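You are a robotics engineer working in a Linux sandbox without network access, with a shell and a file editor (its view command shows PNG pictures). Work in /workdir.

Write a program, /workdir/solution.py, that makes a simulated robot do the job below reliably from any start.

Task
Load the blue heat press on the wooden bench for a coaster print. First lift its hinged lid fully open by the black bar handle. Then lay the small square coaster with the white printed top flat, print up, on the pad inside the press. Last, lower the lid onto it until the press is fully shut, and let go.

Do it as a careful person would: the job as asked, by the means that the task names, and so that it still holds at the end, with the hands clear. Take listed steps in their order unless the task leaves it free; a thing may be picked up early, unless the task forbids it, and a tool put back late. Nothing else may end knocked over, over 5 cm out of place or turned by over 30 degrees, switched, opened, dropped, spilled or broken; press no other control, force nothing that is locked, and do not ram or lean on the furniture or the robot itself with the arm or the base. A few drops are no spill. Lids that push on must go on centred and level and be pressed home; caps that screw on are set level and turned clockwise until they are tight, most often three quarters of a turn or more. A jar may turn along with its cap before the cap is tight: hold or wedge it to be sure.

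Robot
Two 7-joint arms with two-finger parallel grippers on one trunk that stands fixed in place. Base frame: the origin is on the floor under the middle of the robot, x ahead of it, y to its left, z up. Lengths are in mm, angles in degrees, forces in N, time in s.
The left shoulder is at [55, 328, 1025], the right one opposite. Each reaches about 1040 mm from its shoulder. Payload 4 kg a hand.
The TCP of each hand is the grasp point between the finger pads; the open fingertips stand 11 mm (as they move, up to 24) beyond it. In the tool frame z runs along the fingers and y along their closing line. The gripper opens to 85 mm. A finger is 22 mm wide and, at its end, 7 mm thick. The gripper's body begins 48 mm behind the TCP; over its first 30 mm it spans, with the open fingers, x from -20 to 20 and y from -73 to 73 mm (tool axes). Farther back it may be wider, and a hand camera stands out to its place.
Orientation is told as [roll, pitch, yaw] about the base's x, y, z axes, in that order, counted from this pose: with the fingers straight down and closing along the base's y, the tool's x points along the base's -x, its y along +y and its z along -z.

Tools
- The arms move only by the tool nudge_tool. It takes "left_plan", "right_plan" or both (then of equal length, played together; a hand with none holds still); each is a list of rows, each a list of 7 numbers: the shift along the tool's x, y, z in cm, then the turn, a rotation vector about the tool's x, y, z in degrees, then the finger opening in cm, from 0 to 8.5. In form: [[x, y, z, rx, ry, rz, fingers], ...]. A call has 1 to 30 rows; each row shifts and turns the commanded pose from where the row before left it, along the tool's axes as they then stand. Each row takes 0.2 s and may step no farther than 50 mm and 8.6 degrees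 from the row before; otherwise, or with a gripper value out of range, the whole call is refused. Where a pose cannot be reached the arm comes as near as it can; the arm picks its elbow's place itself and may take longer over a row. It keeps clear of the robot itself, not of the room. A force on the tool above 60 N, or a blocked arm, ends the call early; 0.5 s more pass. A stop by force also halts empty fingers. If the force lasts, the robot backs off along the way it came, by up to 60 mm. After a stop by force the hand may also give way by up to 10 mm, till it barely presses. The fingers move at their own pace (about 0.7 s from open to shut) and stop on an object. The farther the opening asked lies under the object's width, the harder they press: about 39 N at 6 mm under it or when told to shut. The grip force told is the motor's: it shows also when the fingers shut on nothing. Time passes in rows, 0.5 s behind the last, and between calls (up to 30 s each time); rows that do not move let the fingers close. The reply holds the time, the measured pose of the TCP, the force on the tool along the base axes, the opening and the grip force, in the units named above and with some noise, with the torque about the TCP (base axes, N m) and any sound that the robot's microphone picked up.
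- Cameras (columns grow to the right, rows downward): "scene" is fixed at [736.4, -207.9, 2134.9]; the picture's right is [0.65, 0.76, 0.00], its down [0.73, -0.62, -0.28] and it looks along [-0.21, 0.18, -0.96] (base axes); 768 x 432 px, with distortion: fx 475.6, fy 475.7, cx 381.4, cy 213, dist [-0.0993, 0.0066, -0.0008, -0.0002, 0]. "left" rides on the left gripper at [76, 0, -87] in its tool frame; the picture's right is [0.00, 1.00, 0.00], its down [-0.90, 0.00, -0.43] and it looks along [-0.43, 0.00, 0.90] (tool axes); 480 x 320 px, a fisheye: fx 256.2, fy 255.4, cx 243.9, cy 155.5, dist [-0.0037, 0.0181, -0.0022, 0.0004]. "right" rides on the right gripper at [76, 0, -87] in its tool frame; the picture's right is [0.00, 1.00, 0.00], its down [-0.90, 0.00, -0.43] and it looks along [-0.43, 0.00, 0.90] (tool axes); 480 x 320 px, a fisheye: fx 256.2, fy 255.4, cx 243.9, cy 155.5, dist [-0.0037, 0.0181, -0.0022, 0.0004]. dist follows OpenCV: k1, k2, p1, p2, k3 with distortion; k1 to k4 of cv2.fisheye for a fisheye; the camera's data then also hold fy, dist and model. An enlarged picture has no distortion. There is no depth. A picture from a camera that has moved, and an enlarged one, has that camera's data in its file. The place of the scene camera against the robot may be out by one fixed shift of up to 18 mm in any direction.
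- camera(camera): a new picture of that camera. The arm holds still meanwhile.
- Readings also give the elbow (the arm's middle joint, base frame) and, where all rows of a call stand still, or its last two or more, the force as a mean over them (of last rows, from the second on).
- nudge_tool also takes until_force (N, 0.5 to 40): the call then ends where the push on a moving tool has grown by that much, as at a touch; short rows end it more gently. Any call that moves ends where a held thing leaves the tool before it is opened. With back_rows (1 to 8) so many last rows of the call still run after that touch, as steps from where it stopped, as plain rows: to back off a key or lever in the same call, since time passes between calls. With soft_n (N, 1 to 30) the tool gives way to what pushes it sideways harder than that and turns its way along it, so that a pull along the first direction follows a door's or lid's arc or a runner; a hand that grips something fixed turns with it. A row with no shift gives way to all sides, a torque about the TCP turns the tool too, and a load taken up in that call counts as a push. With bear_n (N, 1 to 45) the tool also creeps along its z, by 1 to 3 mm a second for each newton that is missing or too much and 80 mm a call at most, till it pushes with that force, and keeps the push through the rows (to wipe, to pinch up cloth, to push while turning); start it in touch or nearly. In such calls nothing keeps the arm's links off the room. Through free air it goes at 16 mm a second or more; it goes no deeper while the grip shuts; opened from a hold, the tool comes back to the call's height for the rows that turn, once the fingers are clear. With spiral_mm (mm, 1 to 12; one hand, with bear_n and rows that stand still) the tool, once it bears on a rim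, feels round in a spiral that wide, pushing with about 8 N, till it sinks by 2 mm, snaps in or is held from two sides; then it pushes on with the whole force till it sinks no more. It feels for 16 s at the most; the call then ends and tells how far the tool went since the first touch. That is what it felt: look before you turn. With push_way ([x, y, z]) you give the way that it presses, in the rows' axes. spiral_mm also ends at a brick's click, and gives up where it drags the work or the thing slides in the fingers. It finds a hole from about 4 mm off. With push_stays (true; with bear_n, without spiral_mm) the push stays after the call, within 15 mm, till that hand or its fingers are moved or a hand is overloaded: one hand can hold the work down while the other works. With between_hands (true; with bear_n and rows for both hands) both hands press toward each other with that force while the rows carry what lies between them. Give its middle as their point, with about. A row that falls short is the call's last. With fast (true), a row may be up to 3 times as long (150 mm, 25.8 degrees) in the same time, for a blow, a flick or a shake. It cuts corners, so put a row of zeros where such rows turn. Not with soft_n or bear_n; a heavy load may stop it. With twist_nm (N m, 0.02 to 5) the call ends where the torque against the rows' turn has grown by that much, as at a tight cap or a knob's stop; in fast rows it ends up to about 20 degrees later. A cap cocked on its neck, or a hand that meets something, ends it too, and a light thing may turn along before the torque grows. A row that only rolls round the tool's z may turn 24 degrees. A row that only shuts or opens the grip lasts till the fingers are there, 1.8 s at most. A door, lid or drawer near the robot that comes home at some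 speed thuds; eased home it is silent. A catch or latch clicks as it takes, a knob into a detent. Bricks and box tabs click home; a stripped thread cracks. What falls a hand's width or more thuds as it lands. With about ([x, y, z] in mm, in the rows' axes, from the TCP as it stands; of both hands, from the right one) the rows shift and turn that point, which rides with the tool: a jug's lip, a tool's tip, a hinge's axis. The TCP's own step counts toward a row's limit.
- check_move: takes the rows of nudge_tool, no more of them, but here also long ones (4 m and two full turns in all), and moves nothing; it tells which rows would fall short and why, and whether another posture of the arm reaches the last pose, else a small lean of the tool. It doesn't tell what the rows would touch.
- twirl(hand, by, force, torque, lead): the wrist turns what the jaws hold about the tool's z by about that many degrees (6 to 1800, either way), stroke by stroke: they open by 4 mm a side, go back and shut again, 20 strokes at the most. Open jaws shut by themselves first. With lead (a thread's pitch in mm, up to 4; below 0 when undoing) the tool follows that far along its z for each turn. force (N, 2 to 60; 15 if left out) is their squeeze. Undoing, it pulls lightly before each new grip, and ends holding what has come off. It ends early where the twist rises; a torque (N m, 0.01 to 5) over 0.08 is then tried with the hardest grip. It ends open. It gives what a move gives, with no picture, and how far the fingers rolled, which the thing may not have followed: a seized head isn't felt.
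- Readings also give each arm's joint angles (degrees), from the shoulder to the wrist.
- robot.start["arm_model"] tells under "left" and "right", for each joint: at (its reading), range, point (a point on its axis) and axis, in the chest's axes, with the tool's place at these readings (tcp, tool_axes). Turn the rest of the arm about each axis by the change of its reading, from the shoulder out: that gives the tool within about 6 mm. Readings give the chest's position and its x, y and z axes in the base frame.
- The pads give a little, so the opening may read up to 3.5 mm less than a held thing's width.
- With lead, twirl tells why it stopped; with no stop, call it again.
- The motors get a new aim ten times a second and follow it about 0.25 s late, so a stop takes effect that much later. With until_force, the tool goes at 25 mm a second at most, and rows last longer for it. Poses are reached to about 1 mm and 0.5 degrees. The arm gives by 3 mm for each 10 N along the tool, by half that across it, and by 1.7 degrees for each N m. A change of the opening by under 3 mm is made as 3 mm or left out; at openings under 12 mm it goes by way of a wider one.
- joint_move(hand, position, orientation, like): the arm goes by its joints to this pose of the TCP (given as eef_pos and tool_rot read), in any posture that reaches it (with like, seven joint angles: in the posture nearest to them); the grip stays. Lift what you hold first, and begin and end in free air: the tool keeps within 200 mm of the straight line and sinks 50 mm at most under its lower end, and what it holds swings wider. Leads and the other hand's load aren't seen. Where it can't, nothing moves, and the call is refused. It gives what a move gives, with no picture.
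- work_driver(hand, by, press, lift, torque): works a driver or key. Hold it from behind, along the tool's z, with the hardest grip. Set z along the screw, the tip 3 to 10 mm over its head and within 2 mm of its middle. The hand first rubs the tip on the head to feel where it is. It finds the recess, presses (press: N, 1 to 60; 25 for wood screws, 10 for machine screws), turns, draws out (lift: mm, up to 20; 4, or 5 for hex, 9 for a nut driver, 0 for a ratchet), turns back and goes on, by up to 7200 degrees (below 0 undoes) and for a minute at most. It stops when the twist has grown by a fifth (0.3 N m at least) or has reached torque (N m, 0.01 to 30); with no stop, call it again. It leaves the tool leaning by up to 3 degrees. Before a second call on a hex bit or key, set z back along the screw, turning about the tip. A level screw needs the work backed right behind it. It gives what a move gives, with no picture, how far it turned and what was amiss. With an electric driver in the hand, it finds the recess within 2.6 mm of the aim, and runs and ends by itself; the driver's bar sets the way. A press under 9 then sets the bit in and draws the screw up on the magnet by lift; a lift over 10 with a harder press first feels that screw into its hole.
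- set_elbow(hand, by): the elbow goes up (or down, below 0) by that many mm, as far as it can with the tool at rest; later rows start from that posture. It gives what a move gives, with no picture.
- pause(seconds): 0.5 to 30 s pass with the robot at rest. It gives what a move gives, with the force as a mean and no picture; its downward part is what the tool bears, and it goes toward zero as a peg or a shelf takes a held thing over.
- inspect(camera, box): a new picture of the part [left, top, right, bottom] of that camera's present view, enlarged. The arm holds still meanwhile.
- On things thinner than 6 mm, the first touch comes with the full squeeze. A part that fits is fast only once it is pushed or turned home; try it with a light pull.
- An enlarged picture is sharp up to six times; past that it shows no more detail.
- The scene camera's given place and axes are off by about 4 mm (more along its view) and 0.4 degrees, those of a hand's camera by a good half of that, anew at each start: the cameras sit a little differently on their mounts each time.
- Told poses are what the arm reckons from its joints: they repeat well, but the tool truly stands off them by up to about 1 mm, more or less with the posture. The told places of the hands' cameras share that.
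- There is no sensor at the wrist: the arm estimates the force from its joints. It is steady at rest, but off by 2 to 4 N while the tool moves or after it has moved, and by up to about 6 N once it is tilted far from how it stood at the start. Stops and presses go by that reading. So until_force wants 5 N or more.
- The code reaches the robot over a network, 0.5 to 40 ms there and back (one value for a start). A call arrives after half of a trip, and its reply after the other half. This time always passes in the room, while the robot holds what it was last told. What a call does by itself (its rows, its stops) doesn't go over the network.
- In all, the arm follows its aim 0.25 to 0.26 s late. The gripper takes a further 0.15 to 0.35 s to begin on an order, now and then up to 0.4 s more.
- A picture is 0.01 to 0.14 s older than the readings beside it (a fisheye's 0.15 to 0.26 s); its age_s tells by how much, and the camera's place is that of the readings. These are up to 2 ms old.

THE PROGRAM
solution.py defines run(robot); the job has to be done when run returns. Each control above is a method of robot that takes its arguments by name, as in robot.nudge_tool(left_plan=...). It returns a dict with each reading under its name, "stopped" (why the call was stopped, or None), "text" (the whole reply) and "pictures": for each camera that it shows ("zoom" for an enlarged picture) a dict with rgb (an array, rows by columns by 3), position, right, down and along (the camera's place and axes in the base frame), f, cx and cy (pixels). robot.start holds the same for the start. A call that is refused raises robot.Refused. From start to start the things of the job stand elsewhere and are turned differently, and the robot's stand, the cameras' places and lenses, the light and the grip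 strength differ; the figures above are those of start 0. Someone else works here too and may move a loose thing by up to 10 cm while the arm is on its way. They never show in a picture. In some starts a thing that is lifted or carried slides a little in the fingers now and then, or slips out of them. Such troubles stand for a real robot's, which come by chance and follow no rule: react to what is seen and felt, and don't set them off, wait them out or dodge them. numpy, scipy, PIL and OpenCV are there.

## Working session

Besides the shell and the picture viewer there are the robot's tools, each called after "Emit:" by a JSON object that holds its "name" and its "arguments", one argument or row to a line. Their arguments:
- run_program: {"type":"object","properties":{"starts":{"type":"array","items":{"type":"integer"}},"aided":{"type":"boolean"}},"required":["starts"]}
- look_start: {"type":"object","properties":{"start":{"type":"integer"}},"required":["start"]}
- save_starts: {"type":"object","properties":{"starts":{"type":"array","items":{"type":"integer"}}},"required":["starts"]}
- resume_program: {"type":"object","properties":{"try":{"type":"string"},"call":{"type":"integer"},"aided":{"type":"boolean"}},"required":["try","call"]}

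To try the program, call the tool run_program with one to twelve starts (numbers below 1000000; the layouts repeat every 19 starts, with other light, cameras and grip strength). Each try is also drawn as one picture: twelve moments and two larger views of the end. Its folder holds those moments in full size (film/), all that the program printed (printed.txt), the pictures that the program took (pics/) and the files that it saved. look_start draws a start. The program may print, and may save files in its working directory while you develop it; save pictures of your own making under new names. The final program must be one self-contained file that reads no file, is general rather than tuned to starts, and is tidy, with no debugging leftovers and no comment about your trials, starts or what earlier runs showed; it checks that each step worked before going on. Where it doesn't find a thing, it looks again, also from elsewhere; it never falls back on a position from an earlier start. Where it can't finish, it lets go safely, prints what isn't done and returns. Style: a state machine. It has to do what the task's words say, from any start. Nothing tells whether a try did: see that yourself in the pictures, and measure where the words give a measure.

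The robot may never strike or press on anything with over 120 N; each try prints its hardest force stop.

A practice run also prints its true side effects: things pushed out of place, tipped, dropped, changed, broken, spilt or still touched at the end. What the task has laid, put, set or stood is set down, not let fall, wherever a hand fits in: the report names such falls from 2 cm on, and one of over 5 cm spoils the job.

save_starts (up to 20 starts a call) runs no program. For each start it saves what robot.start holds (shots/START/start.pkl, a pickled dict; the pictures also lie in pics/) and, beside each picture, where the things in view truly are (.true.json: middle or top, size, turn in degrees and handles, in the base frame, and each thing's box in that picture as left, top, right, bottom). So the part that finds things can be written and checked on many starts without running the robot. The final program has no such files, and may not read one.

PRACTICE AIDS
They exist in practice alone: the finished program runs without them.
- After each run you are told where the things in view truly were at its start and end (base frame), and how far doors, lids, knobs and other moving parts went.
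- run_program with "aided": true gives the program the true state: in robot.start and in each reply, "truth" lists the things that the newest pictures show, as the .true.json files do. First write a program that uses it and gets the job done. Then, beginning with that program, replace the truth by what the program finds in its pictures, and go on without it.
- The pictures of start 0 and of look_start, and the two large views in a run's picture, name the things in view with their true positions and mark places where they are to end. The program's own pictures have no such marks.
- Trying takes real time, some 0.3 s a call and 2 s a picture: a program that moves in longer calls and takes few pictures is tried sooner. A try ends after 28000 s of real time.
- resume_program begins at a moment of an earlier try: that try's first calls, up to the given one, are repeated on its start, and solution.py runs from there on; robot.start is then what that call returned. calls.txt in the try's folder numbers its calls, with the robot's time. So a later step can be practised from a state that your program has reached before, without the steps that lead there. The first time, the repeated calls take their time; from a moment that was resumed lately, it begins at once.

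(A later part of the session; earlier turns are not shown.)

```bash
cd /workdir; python3 - <<'E'
import glob, json, os, numpy as np
from PIL import Image, ImageDraw
tiles=[]
for d in sorted(glob.glob('runs/038_*'), key=lambda d:int(d.split('start')[1])):
    calls=[l.split()[-1] for l in open(d+'/calls.txt')]
    code=''.join({'nudge_tool':'n','pause':'','camera':'C','joint_move':' J ','set_elbow':'E'}.get(c,'?') for c in calls)
    print(d[14:].ljust(7), code[code.index('C'):][30:])
    right=sorted(p for p in glob.glob(d+'/pics/*_right.png'))
    im=Image.open(right[-3]).convert('RGB').crop((90,0,390,230))
    ImageDraw.Draw(im).text((4,4), d[14:], fill=(255,255,0)); tiles.append(im)
W,H=tiles[0].size
m=Image.new('RGB',(W*4,H*3))
for i,t in enumerate(tiles): m.paste(t,((i%4)*W,(i//4)*H))
m.save('/tmp/final_pads.png')
E
```

```text
51234   nnCn J nCnnnnnnEnnCnnnnnnnn J nCnnnnCnCnCnnnCnnCnnnnnnnCn
60871   nnnCnCnCnnnCnnnnCnCnnnCn J nCnnnnnnEnnCnnnnnnnn J nCnnnnCnCnnnCnnCnnnnnnnCn
73002   nnCn J nCnnnnnnEnnCnnnnnnnn J nCnnnnCnCnCnnnCnnCnnnnnnnCn
88419   nnCn J nCnnnnnnEnnCnnnnnnnn J nCnnnnCnnnCnnnnCnCnCnnnCnnCnnnnnnnCn
104777  nnCn J nCnnnnnnEnnCnnnnnnnn J nCnnnnCnCnnnCnnCnnnnnnnCn
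230561  Cn J nCnnnnnnEnnCnnnnnnnn J nCnnnnCnCnnnCnnCnnnnnnnCn
345678  nnCn J nCnnnnnnEnnCnnnnnnnn J nCnnnnCnCnCnnnCnnCnnnnnnnCn
412009  nnnCnCnCnnnCn J nCnnnnnnEnnCnnnnnnnn J nCnnnnCnCnCnnnCnnCnnnnnnnCn
577315  nnCn J nCnnnnnnnn J nCnCnCnnnnnCnCnCnnnCn J nCnnnnnnnn J nCnCnCnnnnnCnCnCnnnCn J nCnnnnnnEnnCnnnnnnnn J nCnnnnCnCnnnCnnCnnnnnnnCn
690124  nnnCnCnnnCn J nCnnnnnnEnnCnnnnnnnn J nCnnnnCnCnCnnnCnnCnnnnnnnCn
801456  nnCn J nCnnnnnnEnnCnnnnnnnn J nCnnnnCnCnCnnnCnnCnnnnnnnCn
954321  nCnCnCnnnCn J nCnnnnnnEnnCnnnnnnnn J nCnnnnCnCnnnCnnCnnnnnnnCn
```

View /tmp/final_pads.png

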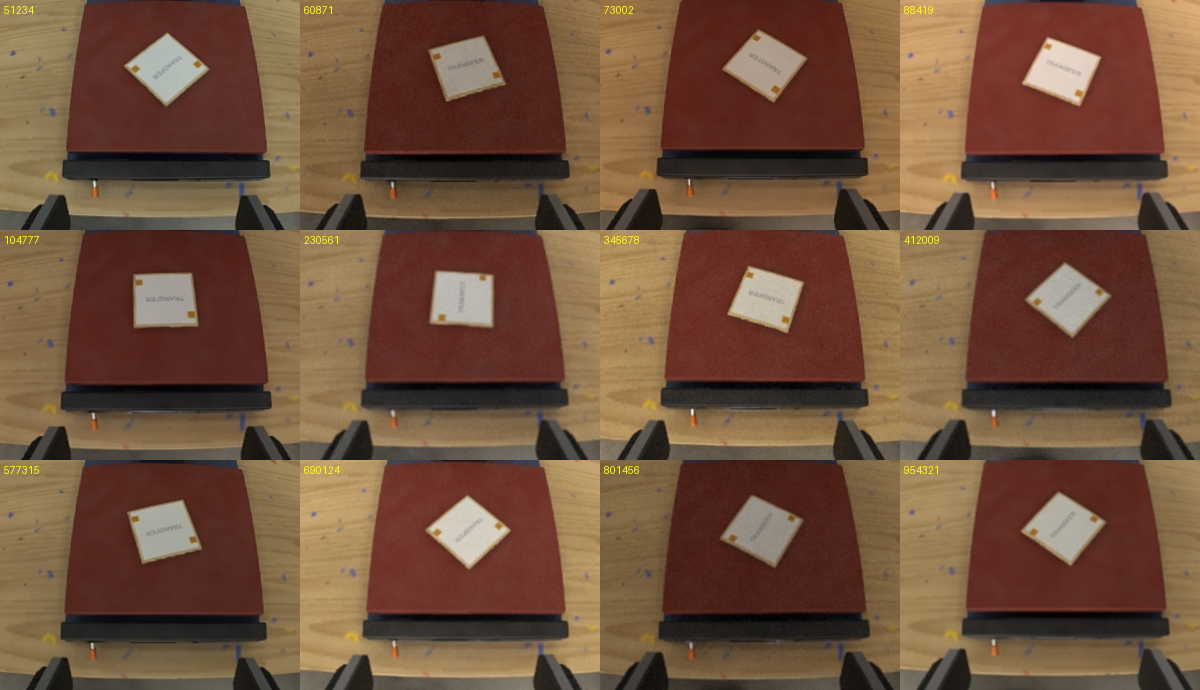

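View /workdir/runs/038_start577315/film.png

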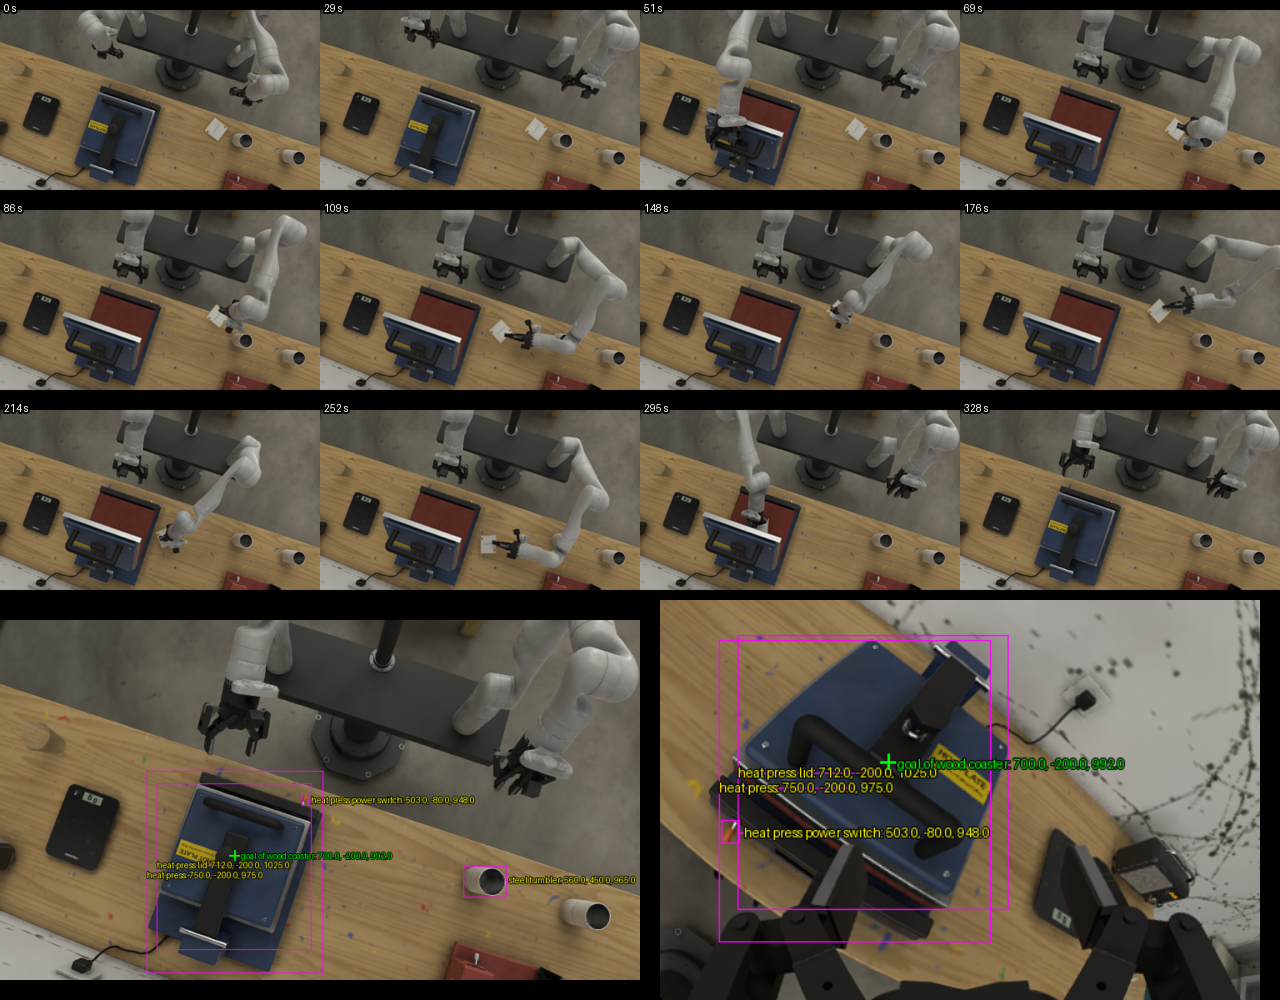

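```bash
cd /workdir; cmp solution.py runs/038_start954321/solution.py && echo same; python3 - <<'E'
import glob,re
for d in sorted(glob.glob('runs/038_*'), key=lambda d:int(d.split('start')[1])):
    calls=[l.split()[-1] for l in open(d+'/calls.txt')]
    code=''.join({'nudge_tool':'n','pause':'','camera':'C','joint_move':' J ','set_elbow':'E'}.get(c,'?') for c in calls)
    parts=code.split(' J ')
    print(d[14:].ljust(7), 'pinches',(len(parts)-3)//2, parts[2][20:], '|', parts[-1])
E
grep -n 'joint_move' runs/038_start577315/calls.txt | cut -d: -f2 | tr '\n' ';'; echo; sed -n '50,60p;97,107p' runs/038_start577315/calls.txt | tr '\n' ';'
```

```text
same
51234   pinches 1 CnnnnCnCnCnnnCn | nCnnnnCnCnCnnnCnnCnnnnnnnCn
60871   pinches 1 CnnnnCnnnCnnnnCnCnCnnnCnnnnCnCnnnCn | nCnnnnCnCnnnCnnCnnnnnnnCn
73002   pinches 1 CnnnnCnCnCnnnCn | nCnnnnCnCnCnnnCnnCnnnnnnnCn
88419   pinches 1 CnnnnCnCnCnnnCn | nCnnnnCnnnCnnnnCnCnCnnnCnnCnnnnnnnCn
104777  pinches 1 CnnnnCnCnCnnnCn | nCnnnnCnCnnnCnnCnnnnnnnCn
230561  pinches 1 CnnnnCnCnnnCn | nCnnnnCnCnnnCnnCnnnnnnnCn
345678  pinches 1 CnnnnCnCnCnnnCn | nCnnnnCnCnCnnnCnnCnnnnnnnCn
412009  pinches 1 CnnnnCnnnCnnnnCnCnCnnnCn | nCnnnnCnCnCnnnCnnCnnnnnnnCn
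577315  pinches 3 CnnnnCnCnCnnnCn | nCnnnnCnCnnnCnnCnnnnnnnCn
690124  pinches 1 CnnnnCnnnCnnnnCnCnnnCn | nCnnnnCnCnCnnnCnnCnnnnnnnCn
801456  pinches 1 CnnnnCnCnCnnnCn | nCnnnnCnCnCnnnCnnCnnnnnnnCn
954321  pinches 1 CnnnnnnCnnnnCnCnCnnnCn | nCnnnnCnCnnnCnnCnnnnnnnCn
2 15.4 s joint_move;4 29.5 s joint_move;51 95.5 s joint_move;63 122.2 s joint_move;92 164.1 s joint_move;104 192.4 s joint_move;133 237.7 s joint_move;156 279.5 s joint_move;
50 88.0 s nudge_tool;51 95.5 s joint_move;52 97.2 s nudge_tool;53 98.2 s pause;54 98.2 s camera;55 100.2 s nudge_tool;56 103.3 s nudge_tool;57 104.7 s nudge_tool;58 106.8 s nudge_tool;59 109.0 s nudge_tool;60 111.0 s nudge_tool;97 172.5 s nudge_tool;98 173.8 s nudge_tool;99 175.9 s nudge_tool;100 178.2 s nudge_tool;101 180.1 s nudge_tool;102 182.6 s nudge_tool;103 183.5 s nudge_tool;104 192.4 s joint_move;105 193.1 s nudge_tool;106 194.1 s pause;107 194.1 s camera;
```

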